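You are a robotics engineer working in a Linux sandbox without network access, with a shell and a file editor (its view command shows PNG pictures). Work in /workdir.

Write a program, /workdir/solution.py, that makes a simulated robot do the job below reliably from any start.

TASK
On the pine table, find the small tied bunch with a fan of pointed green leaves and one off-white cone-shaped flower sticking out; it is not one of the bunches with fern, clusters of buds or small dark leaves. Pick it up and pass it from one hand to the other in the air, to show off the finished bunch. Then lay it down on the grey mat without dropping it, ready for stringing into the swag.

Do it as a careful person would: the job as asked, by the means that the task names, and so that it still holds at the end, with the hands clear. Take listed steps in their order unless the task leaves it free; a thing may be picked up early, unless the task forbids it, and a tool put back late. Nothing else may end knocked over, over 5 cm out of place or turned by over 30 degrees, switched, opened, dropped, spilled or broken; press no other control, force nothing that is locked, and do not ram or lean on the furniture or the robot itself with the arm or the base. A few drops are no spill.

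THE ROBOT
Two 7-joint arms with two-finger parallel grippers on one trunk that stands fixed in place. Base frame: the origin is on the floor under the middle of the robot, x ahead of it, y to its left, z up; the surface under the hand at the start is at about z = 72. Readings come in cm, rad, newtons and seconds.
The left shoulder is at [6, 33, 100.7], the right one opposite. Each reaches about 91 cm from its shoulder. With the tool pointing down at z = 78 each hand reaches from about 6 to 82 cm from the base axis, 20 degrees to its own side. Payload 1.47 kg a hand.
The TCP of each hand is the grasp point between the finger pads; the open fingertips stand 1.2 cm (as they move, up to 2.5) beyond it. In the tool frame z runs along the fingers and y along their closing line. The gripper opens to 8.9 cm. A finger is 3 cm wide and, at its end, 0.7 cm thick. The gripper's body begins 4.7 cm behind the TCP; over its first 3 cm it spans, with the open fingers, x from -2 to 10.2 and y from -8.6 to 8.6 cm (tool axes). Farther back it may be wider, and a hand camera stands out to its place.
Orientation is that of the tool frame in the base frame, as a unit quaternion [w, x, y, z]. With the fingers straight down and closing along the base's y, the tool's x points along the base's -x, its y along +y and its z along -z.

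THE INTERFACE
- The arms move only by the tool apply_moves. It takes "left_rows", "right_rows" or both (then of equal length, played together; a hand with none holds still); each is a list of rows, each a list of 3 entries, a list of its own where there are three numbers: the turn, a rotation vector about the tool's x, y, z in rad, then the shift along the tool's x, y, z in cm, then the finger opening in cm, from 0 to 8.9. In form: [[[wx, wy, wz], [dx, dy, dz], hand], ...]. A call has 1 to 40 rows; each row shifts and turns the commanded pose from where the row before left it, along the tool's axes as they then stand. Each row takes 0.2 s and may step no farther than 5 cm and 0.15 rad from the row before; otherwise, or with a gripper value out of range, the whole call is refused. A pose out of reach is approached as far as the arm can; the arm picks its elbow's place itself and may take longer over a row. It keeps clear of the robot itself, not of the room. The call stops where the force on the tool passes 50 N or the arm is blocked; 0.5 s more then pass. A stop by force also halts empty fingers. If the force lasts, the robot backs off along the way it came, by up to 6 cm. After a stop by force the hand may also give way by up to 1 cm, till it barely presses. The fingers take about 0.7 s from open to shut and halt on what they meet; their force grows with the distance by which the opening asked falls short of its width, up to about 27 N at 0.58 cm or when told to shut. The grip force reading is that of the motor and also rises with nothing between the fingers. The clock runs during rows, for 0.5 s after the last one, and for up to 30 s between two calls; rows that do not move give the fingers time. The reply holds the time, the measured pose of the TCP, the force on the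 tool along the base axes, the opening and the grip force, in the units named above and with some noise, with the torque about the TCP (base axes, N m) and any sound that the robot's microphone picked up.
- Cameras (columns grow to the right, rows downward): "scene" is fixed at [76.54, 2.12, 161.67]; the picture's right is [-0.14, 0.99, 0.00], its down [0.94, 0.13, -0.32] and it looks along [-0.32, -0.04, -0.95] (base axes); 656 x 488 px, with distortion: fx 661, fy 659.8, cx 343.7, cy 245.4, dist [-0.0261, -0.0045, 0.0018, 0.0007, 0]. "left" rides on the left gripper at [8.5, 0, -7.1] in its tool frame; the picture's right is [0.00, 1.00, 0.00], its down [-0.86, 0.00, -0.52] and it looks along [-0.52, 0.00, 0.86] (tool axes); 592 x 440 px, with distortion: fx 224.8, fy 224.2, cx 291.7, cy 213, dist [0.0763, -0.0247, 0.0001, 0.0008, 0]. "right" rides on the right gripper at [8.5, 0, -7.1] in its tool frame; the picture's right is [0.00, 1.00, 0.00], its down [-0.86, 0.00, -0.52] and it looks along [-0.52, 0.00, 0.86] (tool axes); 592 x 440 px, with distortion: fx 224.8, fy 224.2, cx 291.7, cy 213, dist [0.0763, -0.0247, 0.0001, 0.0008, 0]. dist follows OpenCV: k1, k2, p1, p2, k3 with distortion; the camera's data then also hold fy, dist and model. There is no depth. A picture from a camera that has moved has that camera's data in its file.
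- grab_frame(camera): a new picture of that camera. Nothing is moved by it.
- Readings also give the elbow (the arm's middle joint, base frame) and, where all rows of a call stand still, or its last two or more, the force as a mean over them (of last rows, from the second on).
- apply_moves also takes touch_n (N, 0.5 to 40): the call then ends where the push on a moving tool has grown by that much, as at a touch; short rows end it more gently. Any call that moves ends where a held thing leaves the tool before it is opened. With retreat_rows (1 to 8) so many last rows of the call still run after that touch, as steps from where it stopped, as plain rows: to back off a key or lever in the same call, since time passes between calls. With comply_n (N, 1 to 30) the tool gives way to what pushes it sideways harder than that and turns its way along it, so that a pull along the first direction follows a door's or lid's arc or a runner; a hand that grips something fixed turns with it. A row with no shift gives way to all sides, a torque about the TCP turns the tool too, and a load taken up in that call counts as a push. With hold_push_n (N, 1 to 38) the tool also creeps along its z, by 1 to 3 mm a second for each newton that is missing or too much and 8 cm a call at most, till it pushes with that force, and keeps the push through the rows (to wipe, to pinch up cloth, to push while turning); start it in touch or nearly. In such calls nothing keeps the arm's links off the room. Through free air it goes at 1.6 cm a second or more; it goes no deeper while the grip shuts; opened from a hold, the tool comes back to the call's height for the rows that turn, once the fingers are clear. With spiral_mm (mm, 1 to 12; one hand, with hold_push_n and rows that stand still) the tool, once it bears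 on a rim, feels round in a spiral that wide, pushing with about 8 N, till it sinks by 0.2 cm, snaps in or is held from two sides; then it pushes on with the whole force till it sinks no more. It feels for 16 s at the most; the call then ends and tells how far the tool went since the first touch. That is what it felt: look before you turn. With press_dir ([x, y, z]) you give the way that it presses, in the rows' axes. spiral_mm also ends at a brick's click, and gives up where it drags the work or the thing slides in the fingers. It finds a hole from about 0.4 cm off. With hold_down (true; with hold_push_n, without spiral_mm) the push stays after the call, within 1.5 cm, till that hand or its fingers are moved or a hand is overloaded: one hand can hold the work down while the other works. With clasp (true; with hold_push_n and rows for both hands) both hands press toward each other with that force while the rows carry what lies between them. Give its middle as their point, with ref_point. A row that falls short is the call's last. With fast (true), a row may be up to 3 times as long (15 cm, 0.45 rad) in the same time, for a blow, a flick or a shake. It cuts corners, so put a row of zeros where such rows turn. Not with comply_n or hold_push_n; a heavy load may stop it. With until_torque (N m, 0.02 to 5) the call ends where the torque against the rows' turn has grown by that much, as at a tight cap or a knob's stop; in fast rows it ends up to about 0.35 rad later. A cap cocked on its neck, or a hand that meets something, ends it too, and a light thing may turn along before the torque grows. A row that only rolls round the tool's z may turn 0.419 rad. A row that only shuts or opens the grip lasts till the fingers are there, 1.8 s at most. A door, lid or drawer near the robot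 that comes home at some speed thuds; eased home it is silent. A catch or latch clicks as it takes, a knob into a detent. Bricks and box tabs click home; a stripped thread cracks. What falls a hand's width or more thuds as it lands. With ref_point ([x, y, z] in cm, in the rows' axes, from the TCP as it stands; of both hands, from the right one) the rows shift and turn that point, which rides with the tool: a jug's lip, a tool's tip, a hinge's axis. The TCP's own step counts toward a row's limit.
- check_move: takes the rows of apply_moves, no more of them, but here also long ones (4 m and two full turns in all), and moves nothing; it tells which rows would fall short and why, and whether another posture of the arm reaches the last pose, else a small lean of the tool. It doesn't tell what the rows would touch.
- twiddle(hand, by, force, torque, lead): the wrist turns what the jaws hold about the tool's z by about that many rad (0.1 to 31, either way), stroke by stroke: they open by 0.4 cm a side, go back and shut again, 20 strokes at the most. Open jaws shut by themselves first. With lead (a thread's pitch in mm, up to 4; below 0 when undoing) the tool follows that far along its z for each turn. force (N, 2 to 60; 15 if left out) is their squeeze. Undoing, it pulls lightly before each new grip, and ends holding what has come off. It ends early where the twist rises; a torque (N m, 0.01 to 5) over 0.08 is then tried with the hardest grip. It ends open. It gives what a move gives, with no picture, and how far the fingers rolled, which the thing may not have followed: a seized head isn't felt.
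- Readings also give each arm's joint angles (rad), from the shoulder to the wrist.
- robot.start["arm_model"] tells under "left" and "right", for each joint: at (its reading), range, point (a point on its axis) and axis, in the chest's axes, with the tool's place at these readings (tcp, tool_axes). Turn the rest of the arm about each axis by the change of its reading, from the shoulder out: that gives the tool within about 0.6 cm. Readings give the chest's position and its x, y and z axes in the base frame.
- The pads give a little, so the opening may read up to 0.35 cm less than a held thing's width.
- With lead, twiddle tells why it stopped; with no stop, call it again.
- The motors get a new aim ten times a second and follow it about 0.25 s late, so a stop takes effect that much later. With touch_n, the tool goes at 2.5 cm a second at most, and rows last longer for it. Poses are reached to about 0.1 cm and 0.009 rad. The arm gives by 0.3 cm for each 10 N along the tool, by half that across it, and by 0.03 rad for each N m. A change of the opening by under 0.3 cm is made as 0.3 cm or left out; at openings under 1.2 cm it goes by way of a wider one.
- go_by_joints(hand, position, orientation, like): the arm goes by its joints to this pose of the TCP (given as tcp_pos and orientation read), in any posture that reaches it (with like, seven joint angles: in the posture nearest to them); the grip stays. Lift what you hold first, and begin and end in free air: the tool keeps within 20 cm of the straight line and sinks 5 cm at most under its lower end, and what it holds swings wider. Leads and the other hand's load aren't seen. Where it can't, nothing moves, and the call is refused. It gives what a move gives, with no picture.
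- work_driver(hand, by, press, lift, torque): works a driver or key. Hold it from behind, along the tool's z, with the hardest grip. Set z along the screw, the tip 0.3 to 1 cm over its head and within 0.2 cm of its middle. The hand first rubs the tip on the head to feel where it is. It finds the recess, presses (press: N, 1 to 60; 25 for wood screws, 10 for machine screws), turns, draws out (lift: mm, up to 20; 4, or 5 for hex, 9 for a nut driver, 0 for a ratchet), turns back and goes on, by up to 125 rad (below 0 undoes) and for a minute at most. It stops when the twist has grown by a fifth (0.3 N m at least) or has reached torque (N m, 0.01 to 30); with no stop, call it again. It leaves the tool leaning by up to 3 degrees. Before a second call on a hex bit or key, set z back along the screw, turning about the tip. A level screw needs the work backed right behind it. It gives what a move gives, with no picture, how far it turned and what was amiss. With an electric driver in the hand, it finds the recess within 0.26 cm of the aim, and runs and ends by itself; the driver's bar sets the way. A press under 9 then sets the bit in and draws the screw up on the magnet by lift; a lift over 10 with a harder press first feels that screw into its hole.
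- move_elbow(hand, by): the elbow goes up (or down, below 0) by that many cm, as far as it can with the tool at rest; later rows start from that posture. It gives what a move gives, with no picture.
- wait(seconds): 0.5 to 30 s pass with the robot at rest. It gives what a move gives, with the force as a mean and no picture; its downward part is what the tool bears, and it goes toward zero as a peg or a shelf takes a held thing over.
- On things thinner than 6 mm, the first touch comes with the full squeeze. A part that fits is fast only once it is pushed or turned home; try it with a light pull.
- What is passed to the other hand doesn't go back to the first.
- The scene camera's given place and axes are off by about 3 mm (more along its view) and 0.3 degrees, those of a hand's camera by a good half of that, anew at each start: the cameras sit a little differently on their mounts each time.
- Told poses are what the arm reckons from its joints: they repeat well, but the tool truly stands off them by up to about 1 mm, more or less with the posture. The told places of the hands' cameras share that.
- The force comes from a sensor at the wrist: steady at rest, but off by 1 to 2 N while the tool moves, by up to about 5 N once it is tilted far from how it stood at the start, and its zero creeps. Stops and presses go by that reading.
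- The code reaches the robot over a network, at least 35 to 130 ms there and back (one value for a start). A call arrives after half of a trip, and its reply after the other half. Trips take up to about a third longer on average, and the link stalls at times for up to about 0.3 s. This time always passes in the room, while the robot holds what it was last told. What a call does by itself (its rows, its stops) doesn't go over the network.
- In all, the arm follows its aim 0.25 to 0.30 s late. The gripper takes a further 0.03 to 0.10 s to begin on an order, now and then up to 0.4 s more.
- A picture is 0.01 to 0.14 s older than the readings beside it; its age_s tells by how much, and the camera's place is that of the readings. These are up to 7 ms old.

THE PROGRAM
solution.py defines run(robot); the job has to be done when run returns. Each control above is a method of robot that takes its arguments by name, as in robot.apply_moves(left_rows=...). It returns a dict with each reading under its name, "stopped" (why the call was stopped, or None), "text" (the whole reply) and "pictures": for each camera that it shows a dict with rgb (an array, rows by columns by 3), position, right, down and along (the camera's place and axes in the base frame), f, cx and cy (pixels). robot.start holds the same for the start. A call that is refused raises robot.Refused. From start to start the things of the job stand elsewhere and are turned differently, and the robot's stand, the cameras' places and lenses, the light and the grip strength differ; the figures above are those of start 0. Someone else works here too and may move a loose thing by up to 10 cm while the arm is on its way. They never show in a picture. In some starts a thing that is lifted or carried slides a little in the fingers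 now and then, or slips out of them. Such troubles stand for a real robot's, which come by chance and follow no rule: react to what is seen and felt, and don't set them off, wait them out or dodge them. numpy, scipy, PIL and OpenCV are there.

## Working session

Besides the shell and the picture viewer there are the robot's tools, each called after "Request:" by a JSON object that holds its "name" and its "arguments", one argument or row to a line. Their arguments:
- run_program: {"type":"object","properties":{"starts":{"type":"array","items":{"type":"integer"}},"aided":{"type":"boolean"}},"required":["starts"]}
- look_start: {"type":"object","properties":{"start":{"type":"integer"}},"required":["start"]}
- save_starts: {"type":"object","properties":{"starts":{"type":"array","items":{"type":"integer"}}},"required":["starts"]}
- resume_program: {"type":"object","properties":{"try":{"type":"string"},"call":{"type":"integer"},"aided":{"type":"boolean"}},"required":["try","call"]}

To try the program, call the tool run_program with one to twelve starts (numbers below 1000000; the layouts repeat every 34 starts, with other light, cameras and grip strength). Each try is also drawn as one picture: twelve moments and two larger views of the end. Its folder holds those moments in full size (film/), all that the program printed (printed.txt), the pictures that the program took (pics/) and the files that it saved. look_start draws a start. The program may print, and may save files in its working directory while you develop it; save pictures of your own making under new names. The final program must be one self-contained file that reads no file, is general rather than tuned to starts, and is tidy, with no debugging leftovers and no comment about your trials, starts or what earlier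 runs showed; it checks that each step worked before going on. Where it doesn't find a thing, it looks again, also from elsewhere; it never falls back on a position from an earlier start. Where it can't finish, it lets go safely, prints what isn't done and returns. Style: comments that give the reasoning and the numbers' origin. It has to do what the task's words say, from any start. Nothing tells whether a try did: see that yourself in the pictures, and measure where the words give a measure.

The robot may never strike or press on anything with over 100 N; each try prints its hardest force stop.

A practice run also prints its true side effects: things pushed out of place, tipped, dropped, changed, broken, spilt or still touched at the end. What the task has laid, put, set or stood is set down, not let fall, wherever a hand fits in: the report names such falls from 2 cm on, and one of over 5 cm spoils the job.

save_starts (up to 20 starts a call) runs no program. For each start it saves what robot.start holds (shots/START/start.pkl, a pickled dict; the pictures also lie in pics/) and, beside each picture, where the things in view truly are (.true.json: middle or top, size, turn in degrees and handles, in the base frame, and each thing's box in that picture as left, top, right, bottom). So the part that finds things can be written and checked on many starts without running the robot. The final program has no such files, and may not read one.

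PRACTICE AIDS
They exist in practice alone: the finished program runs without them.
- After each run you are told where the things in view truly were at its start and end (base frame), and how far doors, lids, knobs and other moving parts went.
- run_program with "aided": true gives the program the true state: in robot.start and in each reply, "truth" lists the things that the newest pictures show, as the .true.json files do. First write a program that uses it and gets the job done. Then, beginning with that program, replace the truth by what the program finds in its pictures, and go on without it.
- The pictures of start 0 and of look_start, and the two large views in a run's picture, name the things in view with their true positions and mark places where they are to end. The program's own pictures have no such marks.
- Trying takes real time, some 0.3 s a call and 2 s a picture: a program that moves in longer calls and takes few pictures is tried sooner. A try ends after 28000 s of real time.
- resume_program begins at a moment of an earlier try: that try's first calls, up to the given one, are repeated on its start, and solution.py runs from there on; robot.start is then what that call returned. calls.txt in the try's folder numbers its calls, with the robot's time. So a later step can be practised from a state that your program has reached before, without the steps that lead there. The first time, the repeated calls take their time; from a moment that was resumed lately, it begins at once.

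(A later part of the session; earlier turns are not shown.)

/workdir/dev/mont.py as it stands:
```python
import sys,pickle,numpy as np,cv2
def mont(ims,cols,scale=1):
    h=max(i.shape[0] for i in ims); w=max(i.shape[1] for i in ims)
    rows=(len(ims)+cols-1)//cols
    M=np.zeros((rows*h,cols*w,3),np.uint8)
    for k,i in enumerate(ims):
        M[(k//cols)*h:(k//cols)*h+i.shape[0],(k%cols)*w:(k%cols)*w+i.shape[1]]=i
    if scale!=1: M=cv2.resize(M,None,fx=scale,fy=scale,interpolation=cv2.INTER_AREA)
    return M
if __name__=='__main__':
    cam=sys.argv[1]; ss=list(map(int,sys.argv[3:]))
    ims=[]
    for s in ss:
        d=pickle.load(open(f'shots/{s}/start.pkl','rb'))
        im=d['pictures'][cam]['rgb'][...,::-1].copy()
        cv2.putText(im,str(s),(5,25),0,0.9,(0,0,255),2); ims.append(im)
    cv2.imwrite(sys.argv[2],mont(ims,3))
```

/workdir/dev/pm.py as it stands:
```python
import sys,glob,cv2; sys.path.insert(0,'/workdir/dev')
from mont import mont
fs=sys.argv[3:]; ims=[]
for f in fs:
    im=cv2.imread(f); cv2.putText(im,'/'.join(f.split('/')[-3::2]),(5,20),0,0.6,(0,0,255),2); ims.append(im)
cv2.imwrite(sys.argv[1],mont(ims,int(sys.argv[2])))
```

View /workdir/view/m1.png

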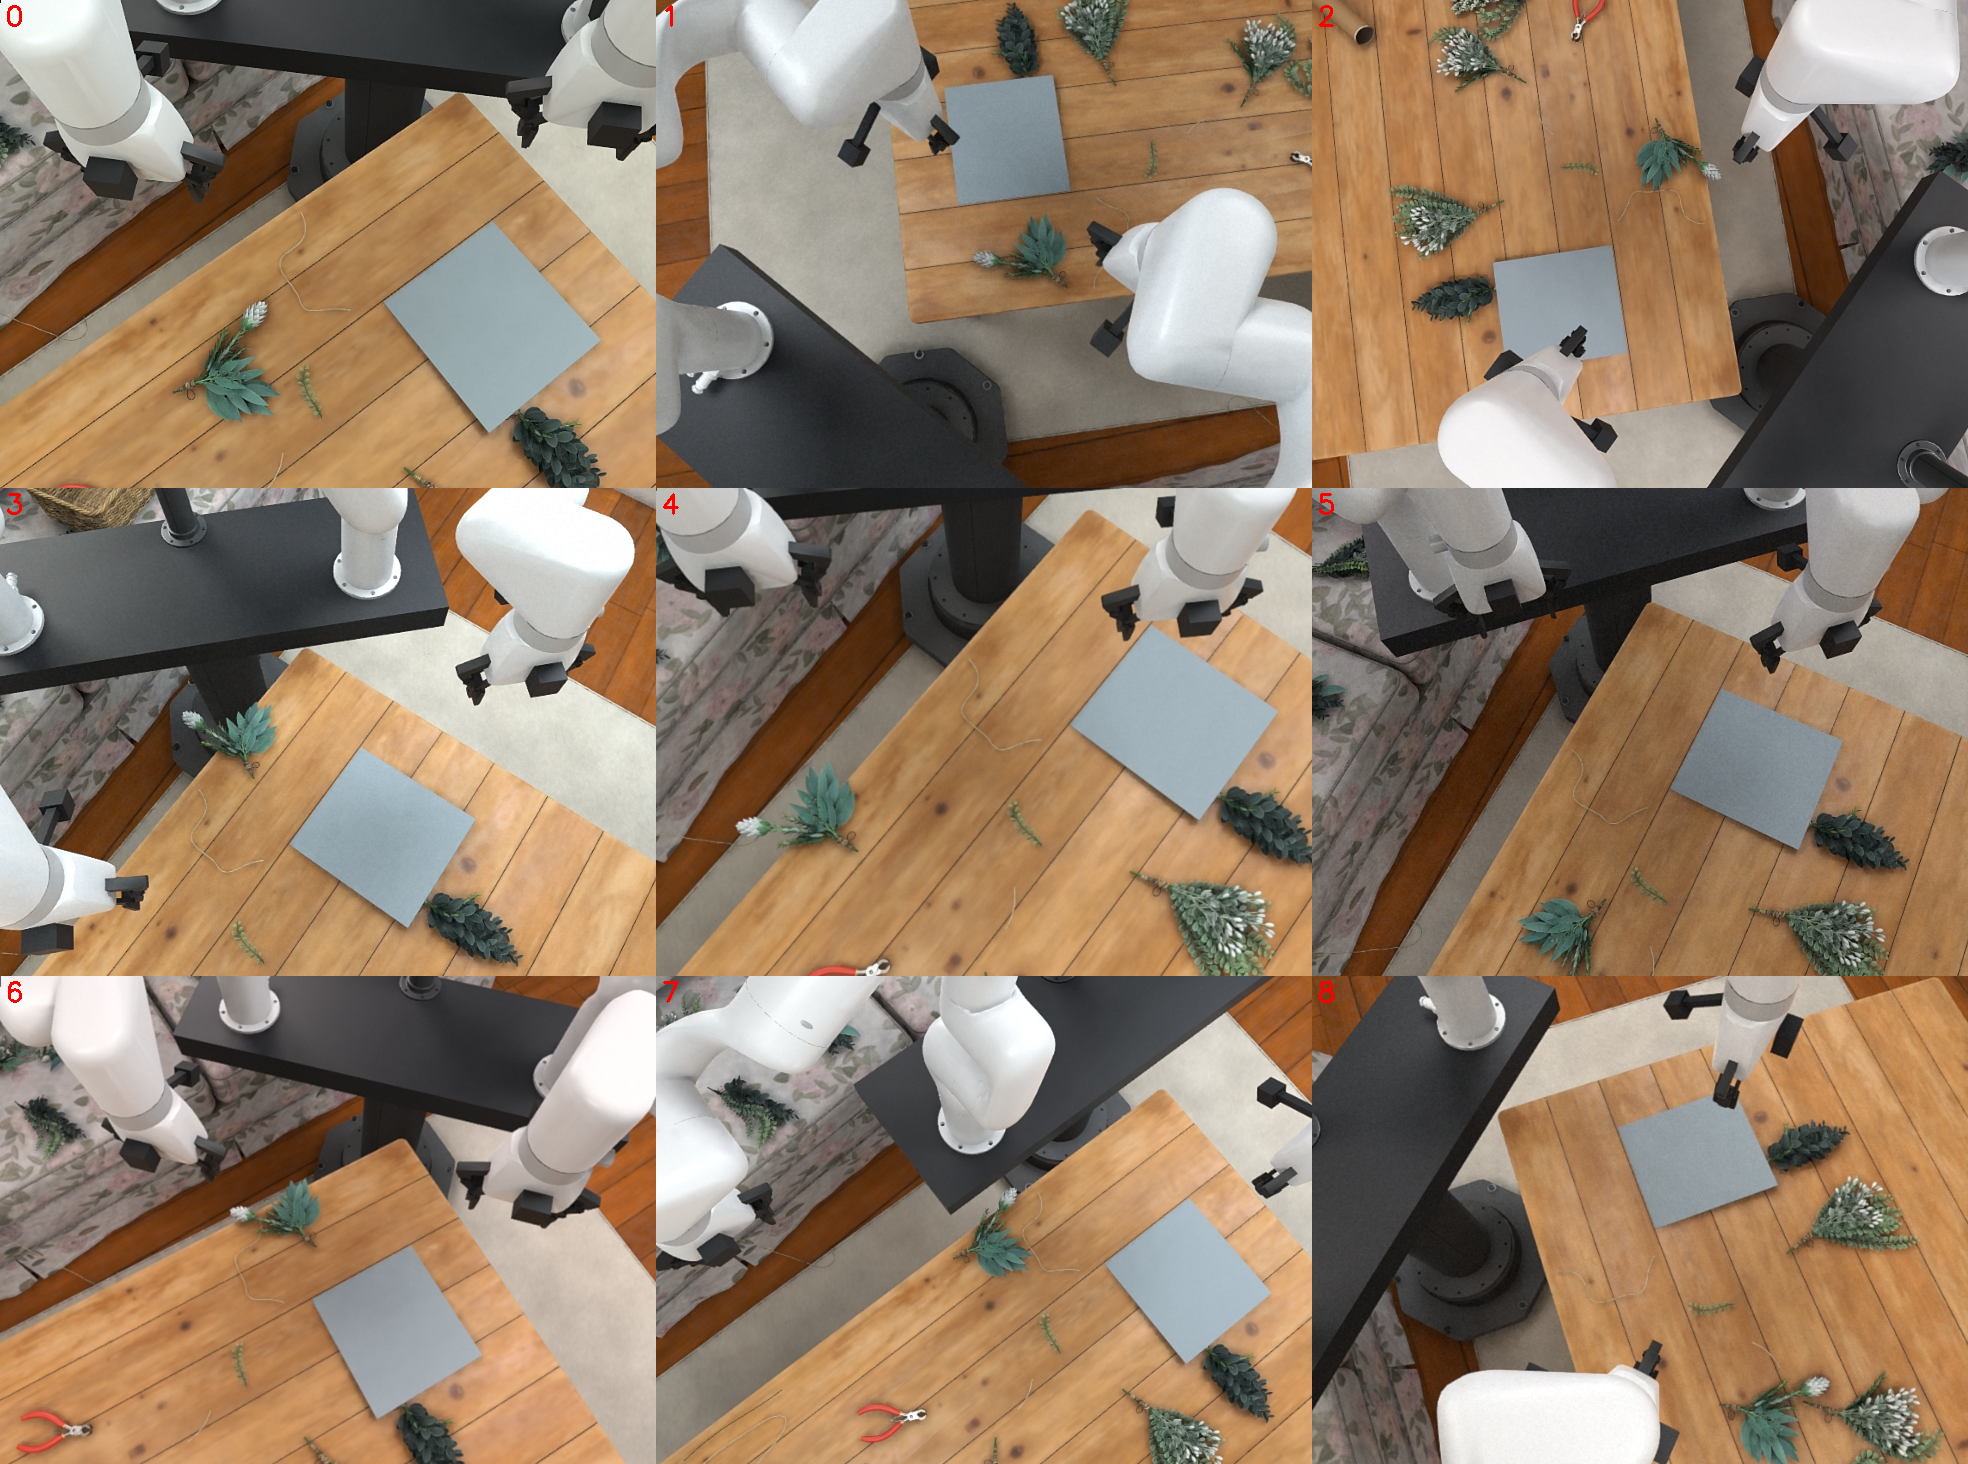

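```bash
cd /workdir; ls runs/004_start0 runs/004_start0/pics runs/002_start0/pics; python dev/pm.py view/c.png 3 runs/004_start0/pics/*_right.png runs/004_start0/pics/*_left.png; cat runs/004_start0/printed.txt | head -80
```

```text
runs/002_start0/pics:
000_left.json
000_left.png
000_right.json
000_right.png
000_scene.json
000_scene.png
002_right.json
002_right.png
004_right.json
004_right.png
007_right.json
007_right.png
009_right.json
009_right.png
011_right.json
011_right.png
014_right.json
014_right.png
016_scene.json
016_scene.png

runs/004_start0:
calls.txt
film
film.png
pics
printed.txt
solution.py

runs/004_start0/pics:
000_left.json
000_left.png
000_right.json
000_right.png
000_scene.json
000_scene.png
013_left.json
013_left.png
014_right.json
014_right.png
015_scene.json
015_scene.png
024_left.json
024_left.png
025_scene.json
025_scene.png
029_left.json
029_left.png
030_right.json
030_right.png
035_left.json
035_left.png
036_right.json
036_right.png
040_left.json
040_left.png
     bunch [ 69.  -19.9  72.5] stem yaw/pitch/roll [122.   0.   0.] [-1.1, 0.1, 0.4]
  grip right 5 -> 5.0 0.0 None F [0.0, -0.1, 0.0] [0.01, 0.01, 0.0]
  go right [ 58.09 -12.75  84.99] err [ 0.01 -0.   -0.08] [0.4, 0.34, 0.026, 2.012, -0.351, 0.651, -2.002] None 3.9
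  move right [ 58.09 -12.75  76.49] err [ 0.05 -0.    0.15] 0.002 F [0.1, -0.4, 0.3] t 5.1
  move right [ 58.09 -12.75  74.99] err [-0.08  0.02 -0.02] 0.002 F [0.1, -0.5, 0.2] t 6.4
  grip right 0 -> 2.6 26.5 None F [0.1, -0.4, 0.0] [0.07, 0.0, 0.01]
     bunch [ 69.  -19.8  72.5] stem yaw/pitch/roll [122.3   -0.01  -0.01] [-1.1, 0.1, 0.4]
  move right [ 58.09 -12.75  85.99] err [-0.05 -0.02 -0.07] 0.006 F [-0.2, -0.2, -0.2] t 10.0
     bunch [ 69.1 -19.8  83.6] stem yaw/pitch/roll [122.3    3.68  -1.01] [1.8, -2.1, -1.1]
[0.5  0.45 0.   1.74 0.24 0.9  1.81]
  go right [56.03 -1.84 87.17] err [-0.01 -0.02  0.04] [0.511, 0.45, -0.016, 1.742, 0.251, 0.904, 1.801] None 15.0
     bunch [55.9 11.1 84. ] stem yaw/pitch/roll [-115.3    -0.02   -0.  ] [1.9, -2.3, -1.2]
  grip left 4 -> 4.0 0.2 None F [-0.4, 0.1, -0.1] [-0.03, -0.06, 0.0]
  go left [58.71 16.64 91.29] err [-0.   -0.05 -0.01] [0.173, 0.389, 0.002, 1.7, 0.363, 1.175, 1.141] None 21.1
-10 every row is in reach
-5 every row is in reach
0 every row is in reach
5 every row is in reach
10 every row is in reach
15 every row is in reach
20 every row is in reach
  move left [56.48 11.93 85.74] err [ 0.02  0.   -0.02] 0.002 F [0.2, -0.1, 0.0] t 23.8
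  grip left 0 -> 0.56 25.8 None F [0.1, 1.9, -0.3] [0.04, 0.05, -0.04]
     bunch [55.8 11.  83.5] stem yaw/pitch/roll [-114.3    -4.14    1.79] [-0.1, -2.1, -1.2]
[-0.2, -2.2, 0.0] 2.6
  grip right 5 -> 4.96 0.2 None F [-0.1, -0.3, 0.1] [0.05, -0.02, 0.0]
     bunch [55.8 10.9 83.5] stem yaw/pitch/roll [-114.33   -4.47    1.96] [-2.3, -2.1, -1.2]
  move right [56.77 -7.24 94.27] err [-0.02 -0.11 -0.12] 0.003 F [-0.2, -0.5, -0.3] t 28.4
     bunch [55.8 11.  83.5] stem yaw/pitch/roll [-114.33   -4.47    1.96] [-2.3, -2.2, -1.2]
  move left [57.27 26.81 85.74] err [-0.02  0.03 -0.1 ] 0.007 F [0.1, -0.5, 0.0] t 30.7
  move left [57.27 26.81 78.74] err [ 0.06 -0.02  0.03] 0.003 F [0.2, -0.2, -0.2] t 32.0
STOP stopped in row 13 (left hand): the force on the tool changed by as much as was asked; the commanded pose now lies on the row's line, as far along as the tool got
  move left [57.27 26.81 72.74] err [0.03 0.06 2.83] 0.003 F [-0.1, -0.3, 0.4] t 35.2
     bunch [56.6 25.8 73.3] stem yaw/pitch/roll [-114.3    -3.72    2.25] [-2.4, -2.2, -1.3]
  grip left 3 -> 2.99 0.0 None F [-0.2, 0.0, 1.0] [0.06, -0.02, 0.0]
     bunch [57.4 25.4 73.2] stem yaw/pitch/roll [-115.33   -0.71    3.42] [-1.1, 0.0, 0.4]
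  move left [57.3  26.88 87.6 ] err [-0.01 -0.02  0.03] 0.002 F [0.3, -0.4, 0.0] t 38.8
     bunch [57.4 25.4 73.5] stem yaw/pitch/roll [-115.23    2.98    0.56] [-1.0, 0.0, 0.4]
```

View /workdir/view/c.png

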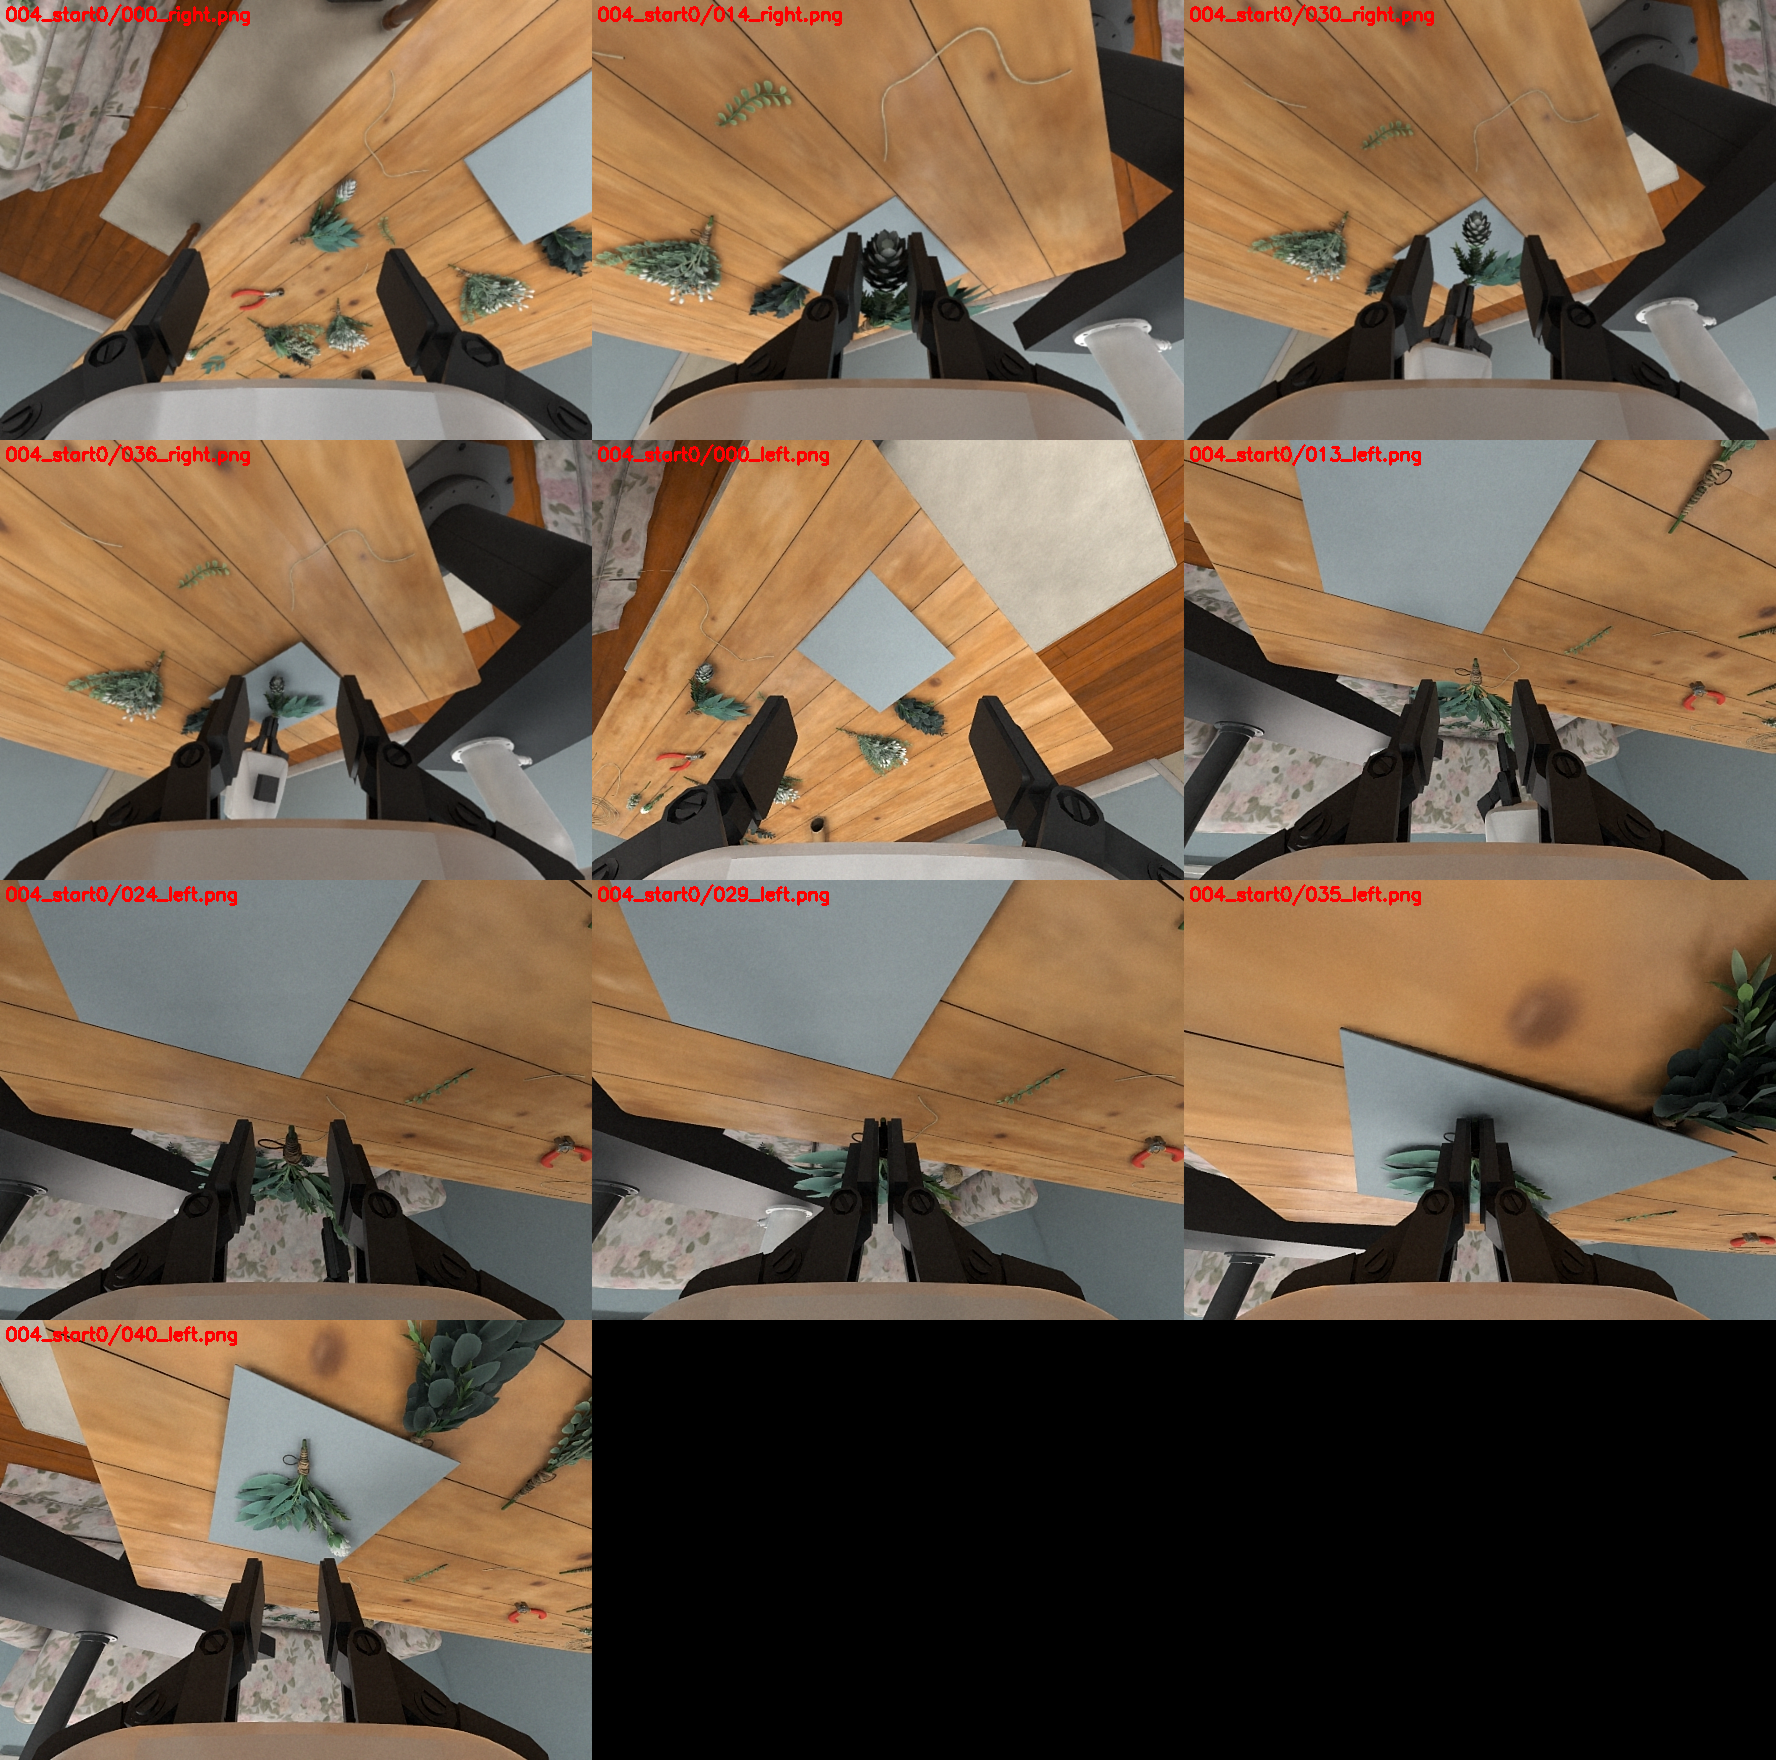

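View /workdir/view/m2.png

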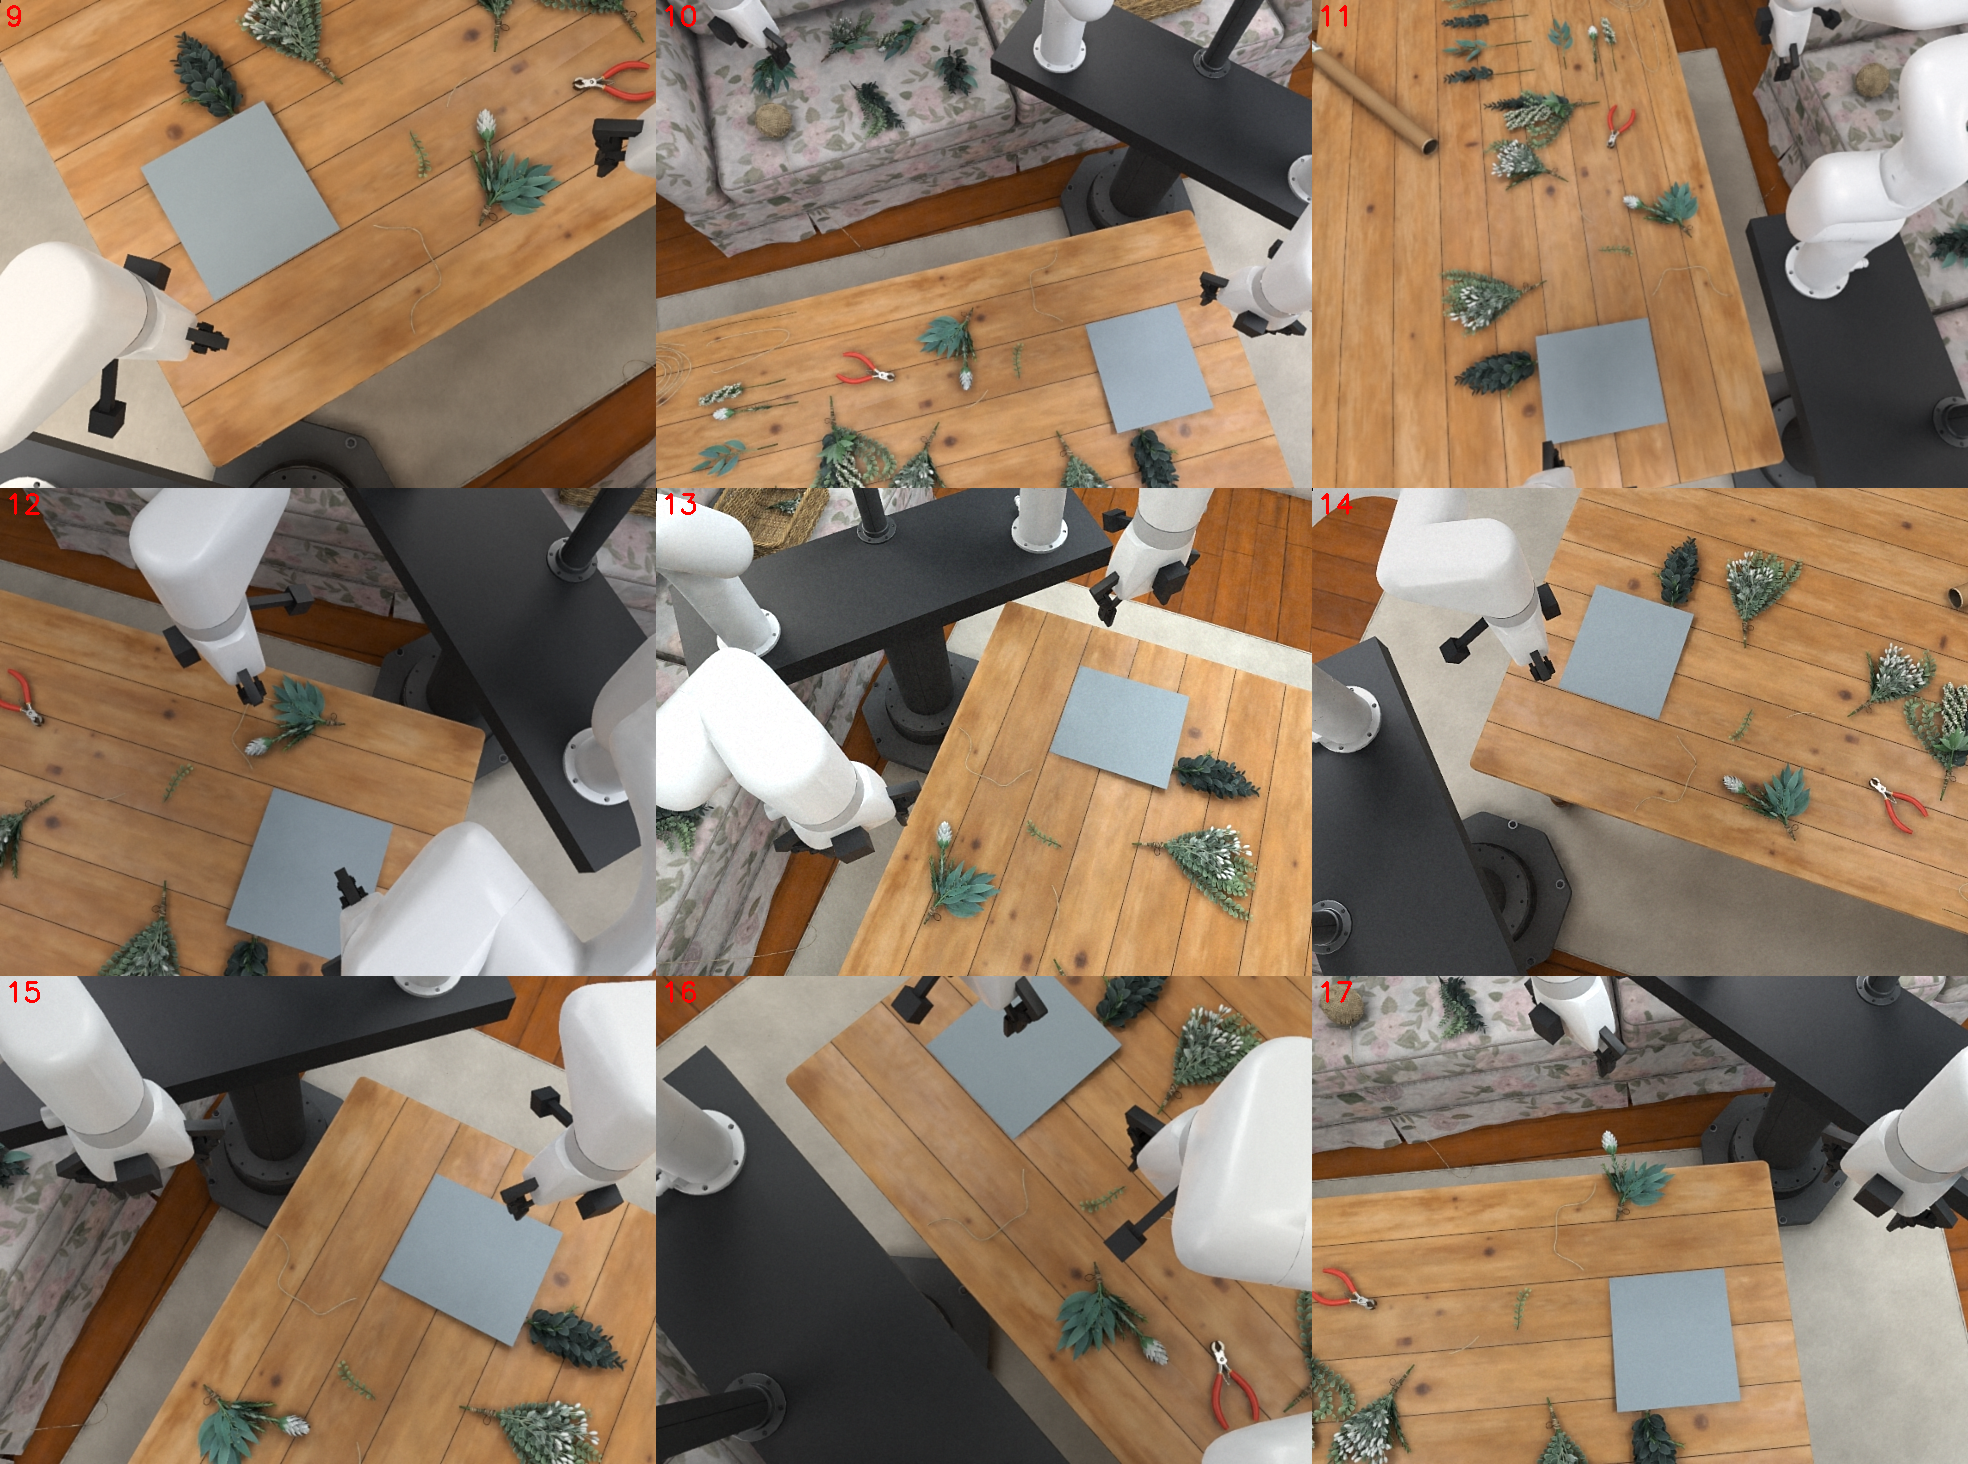

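```bash
cd /workdir; cat dev/e5.py; grep -v "^  move" runs/005_start0/printed.txt | head -60; echo ------; grep -v "^  move" runs/006_start0/printed.txt | head -90; echo -----; grep -v "^  move" runs/003_start0/printed.txt | head -30
```

```text
def touch(b,h,dz,n=2,step=0.1):
    p,R=b.pose(h); k=int(dz/step)
    rep=b.note(b.r.apply_moves(**{h+'_rows':b.rows(h,p-[0,0,dz],R,k,b.open[h])},touch_n=n))
    return b.pose(h)[0][2],rep['stopped'] is not None,rep[h+'_wrist_force']
def run(robot):
    b=Bot(robot); A={h:Arm(robot.start,h) for h in('left','right')}
    R0=Rz(2.0)@DOWN
    go(b,'right',[61,1,85],R0,A['right'].ik(np.array([61,1,85.]),R0))
    for op,lean,roll in [(0,0,0),(3,0,0),(5,0,0),(2,10,0),(2,20,0),(2,30,0),(2,-30,0),(2,0,15),(4,0,15)]:
        b.open['right']=op; R=R0@Rv([np.radians(roll),0,0])@Rv([0,-np.radians(lean),0])
        b.move({'right':(np.array([61,1,76.]),R)}); z=touch(b,'right',3.5); print('TOUCH',op,lean,roll,z)
        b.move({'right':(np.array([61,1,77.]),R)})
    for lean,up,sh in [(0,0.1,0),(0,0.1,0.5),(15,0.1,0),(15,0.1,-0.5),(0,0.05,-0.3),(25,0.1,0)]:
        b.look('scene') if False else None
        c,B=bunch(b); B=Rz(np.radians(b.truth['white hop bunch']['yaw'])); g,G=grasp('tie',lean,depth=0); p,R=c+B@g,B@G; p=p+B@[-0.82*sh,0.57*sh,0]
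        b.open['right']=2.8
        b.move({'right':(p+[0,0,6],R)}); b.move({'right':(p+[0,0,0.4],R)})
        z=touch(b,'right',1.5); print('TIE',lean,up,sh,z,p[2]); 
        pr,Rr=b.pose('right'); b.move({'right':(pr+[0,0,up],Rr)})
        b.grip('right',0,2); say(b)
        b.move({'right':(p+[0,0,3],R)},step=1); say(b); print(b.last['right_opening'])
        b.move({'right':(p+[0,0,0.3],R)},step=1); b.grip('right',3,2); b.move({'right':(p+[0,0,6],R)}); say(b)
     bunch [ 69.  -19.9  72.5] stem yaw/pitch/roll [122.   0.   0.] [-1.1, 0.1, 0.4]
  grip right 8.9 -> 8.87 0.0 None F [0.1, 0.0, -0.1] [-0.01, 0.02, 0.0]
  go right [ 64.84 -14.33  85.5 ] err [-0.03 -0.01  0.01] [0.225, 0.675, -0.002, 1.41, 0.269, 1.157, 1.11] None 5.6
  grip right 0 -> 0.0 21.1 None F [0.1, -0.4, 3.2] [0.03, -0.07, -0.01]
     bunch [ 69.2 -19.7  72.5] stem yaw/pitch/roll [110.3   -3.82  -3.34] [-2.3, -2.0, -1.0]
STOP stopped in row 3 (right hand): the held thing left the tool; the commanded pose is now the measured one
     bunch [ 69.1 -19.6  72.5] stem yaw/pitch/roll [108.31  -0.01  -0.  ] [-1.2, 0.0, 0.3]
  go right [56.69 -1.86 89.23] err [-0.03 -0.04  0.05] [0.496, 0.396, -0.014, 1.782, 0.307, 0.853, 1.88] None 13.5
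     bunch [ 69.1 -19.6  72.5] stem yaw/pitch/roll [108.31  -0.01  -0.  ] [-1.2, 0.0, 0.3]
  grip left 6 -> 6.0 0.1 None F [-0.1, 0.2, -0.2] [-0.03, -0.01, 0.0]
Traceback (most recent call last):
  File "solution.py", line 130, in run
    go(b,'left',pre,R,A['left'].ik(pre,R)); snap(b,'left','A')
    ~~^^^^^^^^^^^^^^^^^^^^^^^^^^^^^^^^^^^^
  File "solution.py", line 86, in go
    rep=b.note(b.r.go_by_joints(hand=h,position=list(map(float,p)),orientation=quat(R),**kw))
               ~~~~~~~~~~~~~~~~^^^^^^^^^^^^^^^^^^^^^^^^^^^^^^^^^^^^^^^^^^^^^^^^^^^^^^^^^^^^^
Refused: it found no way there; nothing moved
------
  go right [61  1 85] err [-0.01  0.02 -0.02] [0.564, 0.726, -0.014, 1.34, 0.01, 1.08, 1.689] None 5.5
TOUCH 0 0 0 (np.float64(74.42), True, [-0.1, -0.3, 0.4])
TOUCH 3 0 0 (np.float64(74.51), True, [-0.3, -0.6, 0.3])
TOUCH 5 0 0 (np.float64(74.27), True, [-0.1, -0.2, 1.0])
TOUCH 2 10 0 (np.float64(74.73), True, [-0.4, -0.6, 0.4])
TOUCH 2 20 0 (np.float64(74.86), True, [-0.7, -0.2, 0.4])
TOUCH 2 30 0 (np.float64(74.91), True, [-0.8, -0.7, 0.4])
TOUCH 2 -30 0 (np.float64(74.93), True, [-0.1, -0.5, 0.8])
TOUCH 2 0 15 (np.float64(74.84), True, [-0.3, -0.5, 0.6])
TOUCH 4 0 15 (np.float64(74.94), True, [-0.3, -0.6, 0.7])
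TIE 0 0.1 0 (np.float64(74.66), True, [-0.4, -0.4, 0.8]) 74.98
  grip right 0 -> 0.0 22.0 None F [-2.3, -1.1, 7.7] [0.12, 0.06, 0.03]
     bunch [ 69.1 -19.7  72.5] stem yaw/pitch/roll [118.02  -2.17 -11.04] [3.1, -2.1, -0.1]
     bunch [ 69.1 -19.7  72.5] stem yaw/pitch/roll [117.4   -0.03  -0.62] [-1.0, -0.2, 0.4]
0.0
  grip right 3 -> 2.99 0.1 None F [-0.8, -0.4, 3.5] [0.1, -0.08, 0.01]
     bunch [ 70.5 -19.   72.5] stem yaw/pitch/roll [119.43  -0.03  -0.62] [-0.7, 0.1, 0.7]
TIE 0 0.1 0.5 (np.float64(74.66), True, [-0.2, -0.4, 0.9]) 74.98
  grip right 0 -> 0.77 27.3 None F [-1.8, -0.9, 5.2] [0.15, -0.07, 0.01]
     bunch [ 70.6 -18.9  72.8] stem yaw/pitch/roll [117.75  -1.31  12.58] [-2.2, 6.1, 12.2]
     bunch [ 70.4 -18.9  75.1] stem yaw/pitch/roll [120.12  -1.38  27.39] [-2.3, -0.9, 5.6]
0.65
  grip right 3 -> 2.99 0.1 None F [-0.3, -0.3, 0.3] [0.05, -0.06, -0.01]
     bunch [ 70.5 -18.8  72.5] stem yaw/pitch/roll [122.11  -0.02  -0.62] [-1.0, -0.2, 0.3]
TIE 15 0.1 0 (np.float64(74.81), True, [-0.6, -0.5, 0.5]) 75.28372461685068
  grip right 0 -> 0.56 25.6 None F [-0.4, -0.2, 0.3] [0.01, -0.08, -0.02]
     bunch [ 70.5 -18.8  72.5] stem yaw/pitch/roll [122.72  -0.     0.63] [-1.4, 0.5, 1.0]
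     bunch [ 70.5 -18.9  75.8] stem yaw/pitch/roll [123.59   0.77   2.16] [-2.3, -2.0, -1.0]
0.56
  grip right 3 -> 2.99 0.0 None F [-0.3, -0.3, 0.0] [0.04, -0.06, -0.01]
     bunch [ 70.5 -18.8  72.5] stem yaw/pitch/roll [123.56   0.73  -0.33] [-1.1, 0.1, 0.4]
TIE 15 0.1 -0.5 (np.float64(74.79), True, [-0.4, -0.4, 0.7]) 75.28372461685068
  grip right 0 -> 0.56 25.5 None F [-0.2, -0.1, 0.3] [0.04, -0.08, -0.01]
     bunch [ 70.4 -18.7  72.5] stem yaw/pitch/roll [124.06  -0.71   1.57] [-2.6, -0.7, 1.3]
     bunch [ 70.4 -18.7  75.8] stem yaw/pitch/roll [124.09  -2.21   1.6 ] [-2.5, -0.7, -1.2]
0.56
  grip right 3 -> 2.99 0.0 None F [-0.5, -0.2, 0.3] [0.01, -0.08, -0.01]
     bunch [ 70.4 -18.5  72.5] stem yaw/pitch/roll [125.81  -0.02  -0.  ] [-1.1, 0.1, 0.4]
TIE 0 0.05 -0.3 (np.float64(74.67), True, [0.0, -0.4, 0.6]) 74.98
  grip right 0 -> 0.83 27.3 None F [-1.8, -0.7, 4.7] [0.11, -0.07, 0.01]
     bunch [ 70.4 -18.5  72.7] stem yaw/pitch/roll [123.15  -0.52  10.91] [-2.3, 4.6, 11.4]
     bunch [ 70.3 -18.5  75.3] stem yaw/pitch/roll [124.22   0.02  21.26] [-2.4, 6.1, 0.6]
0.77
  grip right 3 -> 3.04 0.1 None F [-0.4, -0.2, 0.3] [0.03, -0.06, 0.0]
     bunch [ 70.4 -18.3  72.5] stem yaw/pitch/roll [128.87  -0.03  -0.62] [-1.0, -0.2, 0.4]
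TIE 25 0.1 0 (np.float64(74.89), True, [-0.6, -0.2, 0.6]) 75.38157070446194
  grip right 0 -> 0.0 20.5 stopped in row 2 (right hand): the held thing left the tool; the commanded pose is now the measured one F [-0.2, -0.6, 1.5] [0.04, -0.12, -0.03]
     bunch [ 70.5 -18.2  72.4] stem yaw/pitch/roll [126.34  -3.73   0.39] [-2.2, -2.1, -1.0]
     bunch [ 70.4 -18.2  72.5] stem yaw/pitch/roll [125.63  -0.02   0.  ] [-1.4, -0.2, 0.0]
0.0
  grip right 3 -> 2.99 0.1 None F [-0.8, -0.4, -0.1] [0.04, -0.11, -0.03]
     bunch [ 70.4 -18.2  72.5] stem yaw/pitch/roll [125.63  -0.02   0.  ] [-1.4, -0.2, 0.0]
-----
{'stopped': None, 'text': 'right hand would fall short: row 1, 2 (row 1: joint 1 at its end (1 is at the shoulder); short by 16.5 cm and 0.0 rad; no clear posture reaches the last pose from here)', 'right hand would fall short': 'row 1, 2 (row 1: joint 1 at its end (1 is at the shoulder); short by 16.5 cm and 0.0 rad; no clear posture reaches the last pose from here)', 'truth': [{'name': 'white hop bunch', 'centre': [69.0, -19.9, 72.5], 'size': [3.4, 3.0, 1.0], 'yaw': 157.0, 'tilt': 1, 'foot_top_z': [72.0, 73.0]}, {'name': 'silicone glue mat', 'centre': [54.5, 19.1, 72.6], 'size': [20.0, 22.0, 0.2], 'yaw': 135.0, 'tilt': 3, 'foot_top_z': [72.0, 73.3]}, {'name': 'white hop spray of the white hop bunch', 'centre': [61.5, -14.6, 73.2], 'moves': 'turns', 'axis': [0.56, 0.82, -0.02], 'pivot': [68.2, -19.1, 72.5], 'now': -1.1, 'shut_open': [0.0, 30.0]}, {'name': 'short piece of twine', 'centre': [51.2, -7.3, 72.1], 'corners': [[49.8, -10.8, 72.1], [56.4, -5.6, 72.1], [55.5, 0.0, 72.1], [42.2, -9.1, 72.1]], 'top_z': 72.1}, {'name': 'willow leaf spray of the white hop bunch', 'centre': [67.5, -14.1, 73.0], 'moves': 'turns', 'axis': [0.99, 0.16, -0.02], 'pivot': [68.2, -19.1, 72.5],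 'now': 0.1, 'shut_open': [0.0, 30.0]}, {'name': 'main spray of the white hop bunch', 'centre': [68.2, -14.3, 72.4], 'moves': 'turns', 'axis': [0.98, 0.21, -0.02], 'pivot': [68.2, -19.1, 72.5], 'now': 0.4, 'shut_open': [0.0, 30.0]}, {'name': 'short fern sprig', 'centre': [67.2, -3.5, 72.2], 'size': [3.2, 7.2, 0.5], 'yaw': 135.0, 'tilt': 3, 'foot_top_z': [71.7, 72.7]}, {'name': 'dark eucalyptus bunch', 'centre': [66.8, 25.0, 73.4], 'size': [7.1, 12.5, 2.8], 'yaw': 135.0, 'tilt': 0, 'foot_top_z': [72.0, 74.8]}, {'name': 'dark eucalyptus spray of the dark eucalyptus bunch', 'centre': [70.1, 28.1, 73.6], 'moves': 'turns', 'axis': [0.84, -0.54, 0.0], 'pivot': [66.3, 23.6, 72.6], 'now': -2.0, 'shut_open': [0.0, 30.0]}, {'name': 'twine offcut', 'centre': [78.1, -6.7, 72.1], 'corners': [[75.3, -6.1, 72.1], [80.6, -7.9, 72.1], [80.6, -7.9, 72.1], [75.3, -6.1, 72.1]], 'top_z': 72.1}, {'name': 'wire nippers', 'centre': [84.0, -29.1, 72.5], 'size': [11.7, 4.1, 1.4], 'yaw': 108.0, 'tilt': 0, 'foot_top_z': [71.8, 73.2]}, {'name': 'main spray of the dark eucalyptus bunch', 'centre': [72.3, 30.5, 72.9], 'moves': 'turns', 'axis': [0.68, -0.73, 0.0], 'pivot': [69.8, 28.4, 72.9], 'now': -0.0, 'shut_open': [0.0, 30.0]}], 'pictures': {}}
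== tie
  grip right 3.5 -> 3.49 0.0 None F [-0.1, 0.1, 0.0] [-0.01, -0.01, 0.0]
  go right [ 68.92 -20.08  86.65] err [-0.02 -0.05  0.  ] [0.518, 0.733, -0.459, 1.354, 0.337, 1.129, 1.031] None 6.2
  go left [65.96  0.44 78.98] err [-4.16 -3.59  1.06] [0.003, 1.314, 0.311, 1.162, 1.363, 1.527, -2.503] stopped (left hand): the arm was blocked (forearm on something outside); the commanded pose is now the measured one 9.1
  grip right 0 -> 0.83 27.4 None F [-2.8, -1.5, 7.1] [0.06, -0.05, 0.01]
      white hop bunc {'centre': [69.0, -19.8, 72.8], 'yaw': 154.0, 'tilt': 15, 'foot_top_z': [71.7, 73.9]}
      white hop spra {'centre': [62.0, -14.1, 74.2], 'axis': [0.57, 0.79, -0.25], 'pivot': [68.3, -19.0, 72.8], 'now': -2.3}
      willow leaf sp {'centre': [67.6, -14.0, 73.6], 'axis': [0.96, 0.11, -0.24], 'pivot': [68.3, -19.0, 72.8], 'now': 7.3}
      main spray of  {'centre': [68.6, -14.3, 73.3], 'axis': [0.96, 0.15, -0.25], 'pivot': [68.3, -19.0, 72.8], 'now': 15.0}
[-0.1, -0.2, -0.4] [0.02, -0.03, 0.0] 0.77
      white hop bunc {'centre': [68.9, -19.7, 79.9], 'yaw': 154.0, 'tilt': 23, 'foot_top_z': [78.6, 81.2]}
      white hop spra {'centre': [62.0, -14.1, 81.7], 'axis': [0.52, 0.78, -0.36], 'pivot': [68.1, -19.0, 79.9], 'now': -2.3}
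      willow leaf sp {'centre': [66.7, -14.1, 80.7], 'axis': [0.93, 0.1, -0.36], 'pivot': [68.1, -19.0, 79.9], 'now': 6.7}
      main spray of  {'centre': [68.1, -14.3, 78.8], 'axis': [0.92, 0.15, -0.37], 'pivot': [68.1, -19.0, 79.9], 'now': -1.0}
  grip right 3.5 -> 3.52 0.0 None F [0.0, -0.2, 0.2] [0.04, 0.0, 0.0]
      white hop bunc {'centre': [69.0, -19.7, 72.5], 'yaw': 160.0, 'tilt': 1, 'foot_top_z': [72.0, 73.0]}
      white hop spra {'centre': [61.4, -14.7, 73.2], 'axis': [0.53, 0.85, -0.01], 'pivot': [68.3, -19.0, 72.5], 'now': -1.0}
      willow leaf sp {'centre': [67.3, -14.0, 73.0], 'axis': [0.98, 0.21, -0.01], 'pivot': [68.3, -19.0, 72.5], 'now': -0.3}
      main spray of  {'centre': [68.1, -14.2, 72.4], 'axis': [0.97, 0.25, -0.01], 'pivot': [68.3, -19.0, 72.5], 'now': 0.3}
== cone
  grip right 5 -> 5.03 0.1 None F [-0.1, -0.3, -0.1] [0.04, -0.02, -0.01]
  go right [ 58.13 -13.3   86.8 ] err [ 0.01  0.01 -0.03] [-0.3, 0.522, 0.773, 1.803, -0.431, 0.995, -2.094] None 28.7
  grip right 0 -> 2.6 27.3 None F [0.0, -0.2, 0.4] [0.01, 0.0, 0.0]
      white hop bunc {'centre': [69.1, -19.7, 72.5], 'yaw': 161.0, 'tilt': 1, 'foot_top_z': [72.0, 73.0]}
      white hop spra {'centre': [61.4, -14.9, 73.2], 'axis': [0.52, 0.86, -0.01], 'pivot': [68.3, -19.0, 72.5], 'now': -0.9}
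      willow leaf sp {'centre': [67.3, -14.0, 73.0], 'axis': [0.98, 0.22, 0.0], 'pivot': [68.3, -19.0, 72.5], 'now': -0.3}
      main spray of  {'centre': [68.0, -14.2, 72.4], 'axis': [0.97, 0.26, -0.01], 'pivot': [68.3, -19.0, 72.5], 'now': 0.4}
[-0.3, -0.3, 0.1] [0.05, -0.03, 0.0] 2.6
      white hop bunc {'centre': [69.2, -19.5, 80.5], 'yaw': 161.0, 'tilt': 3, 'foot_top_z': [79.9, 81.1]}
```

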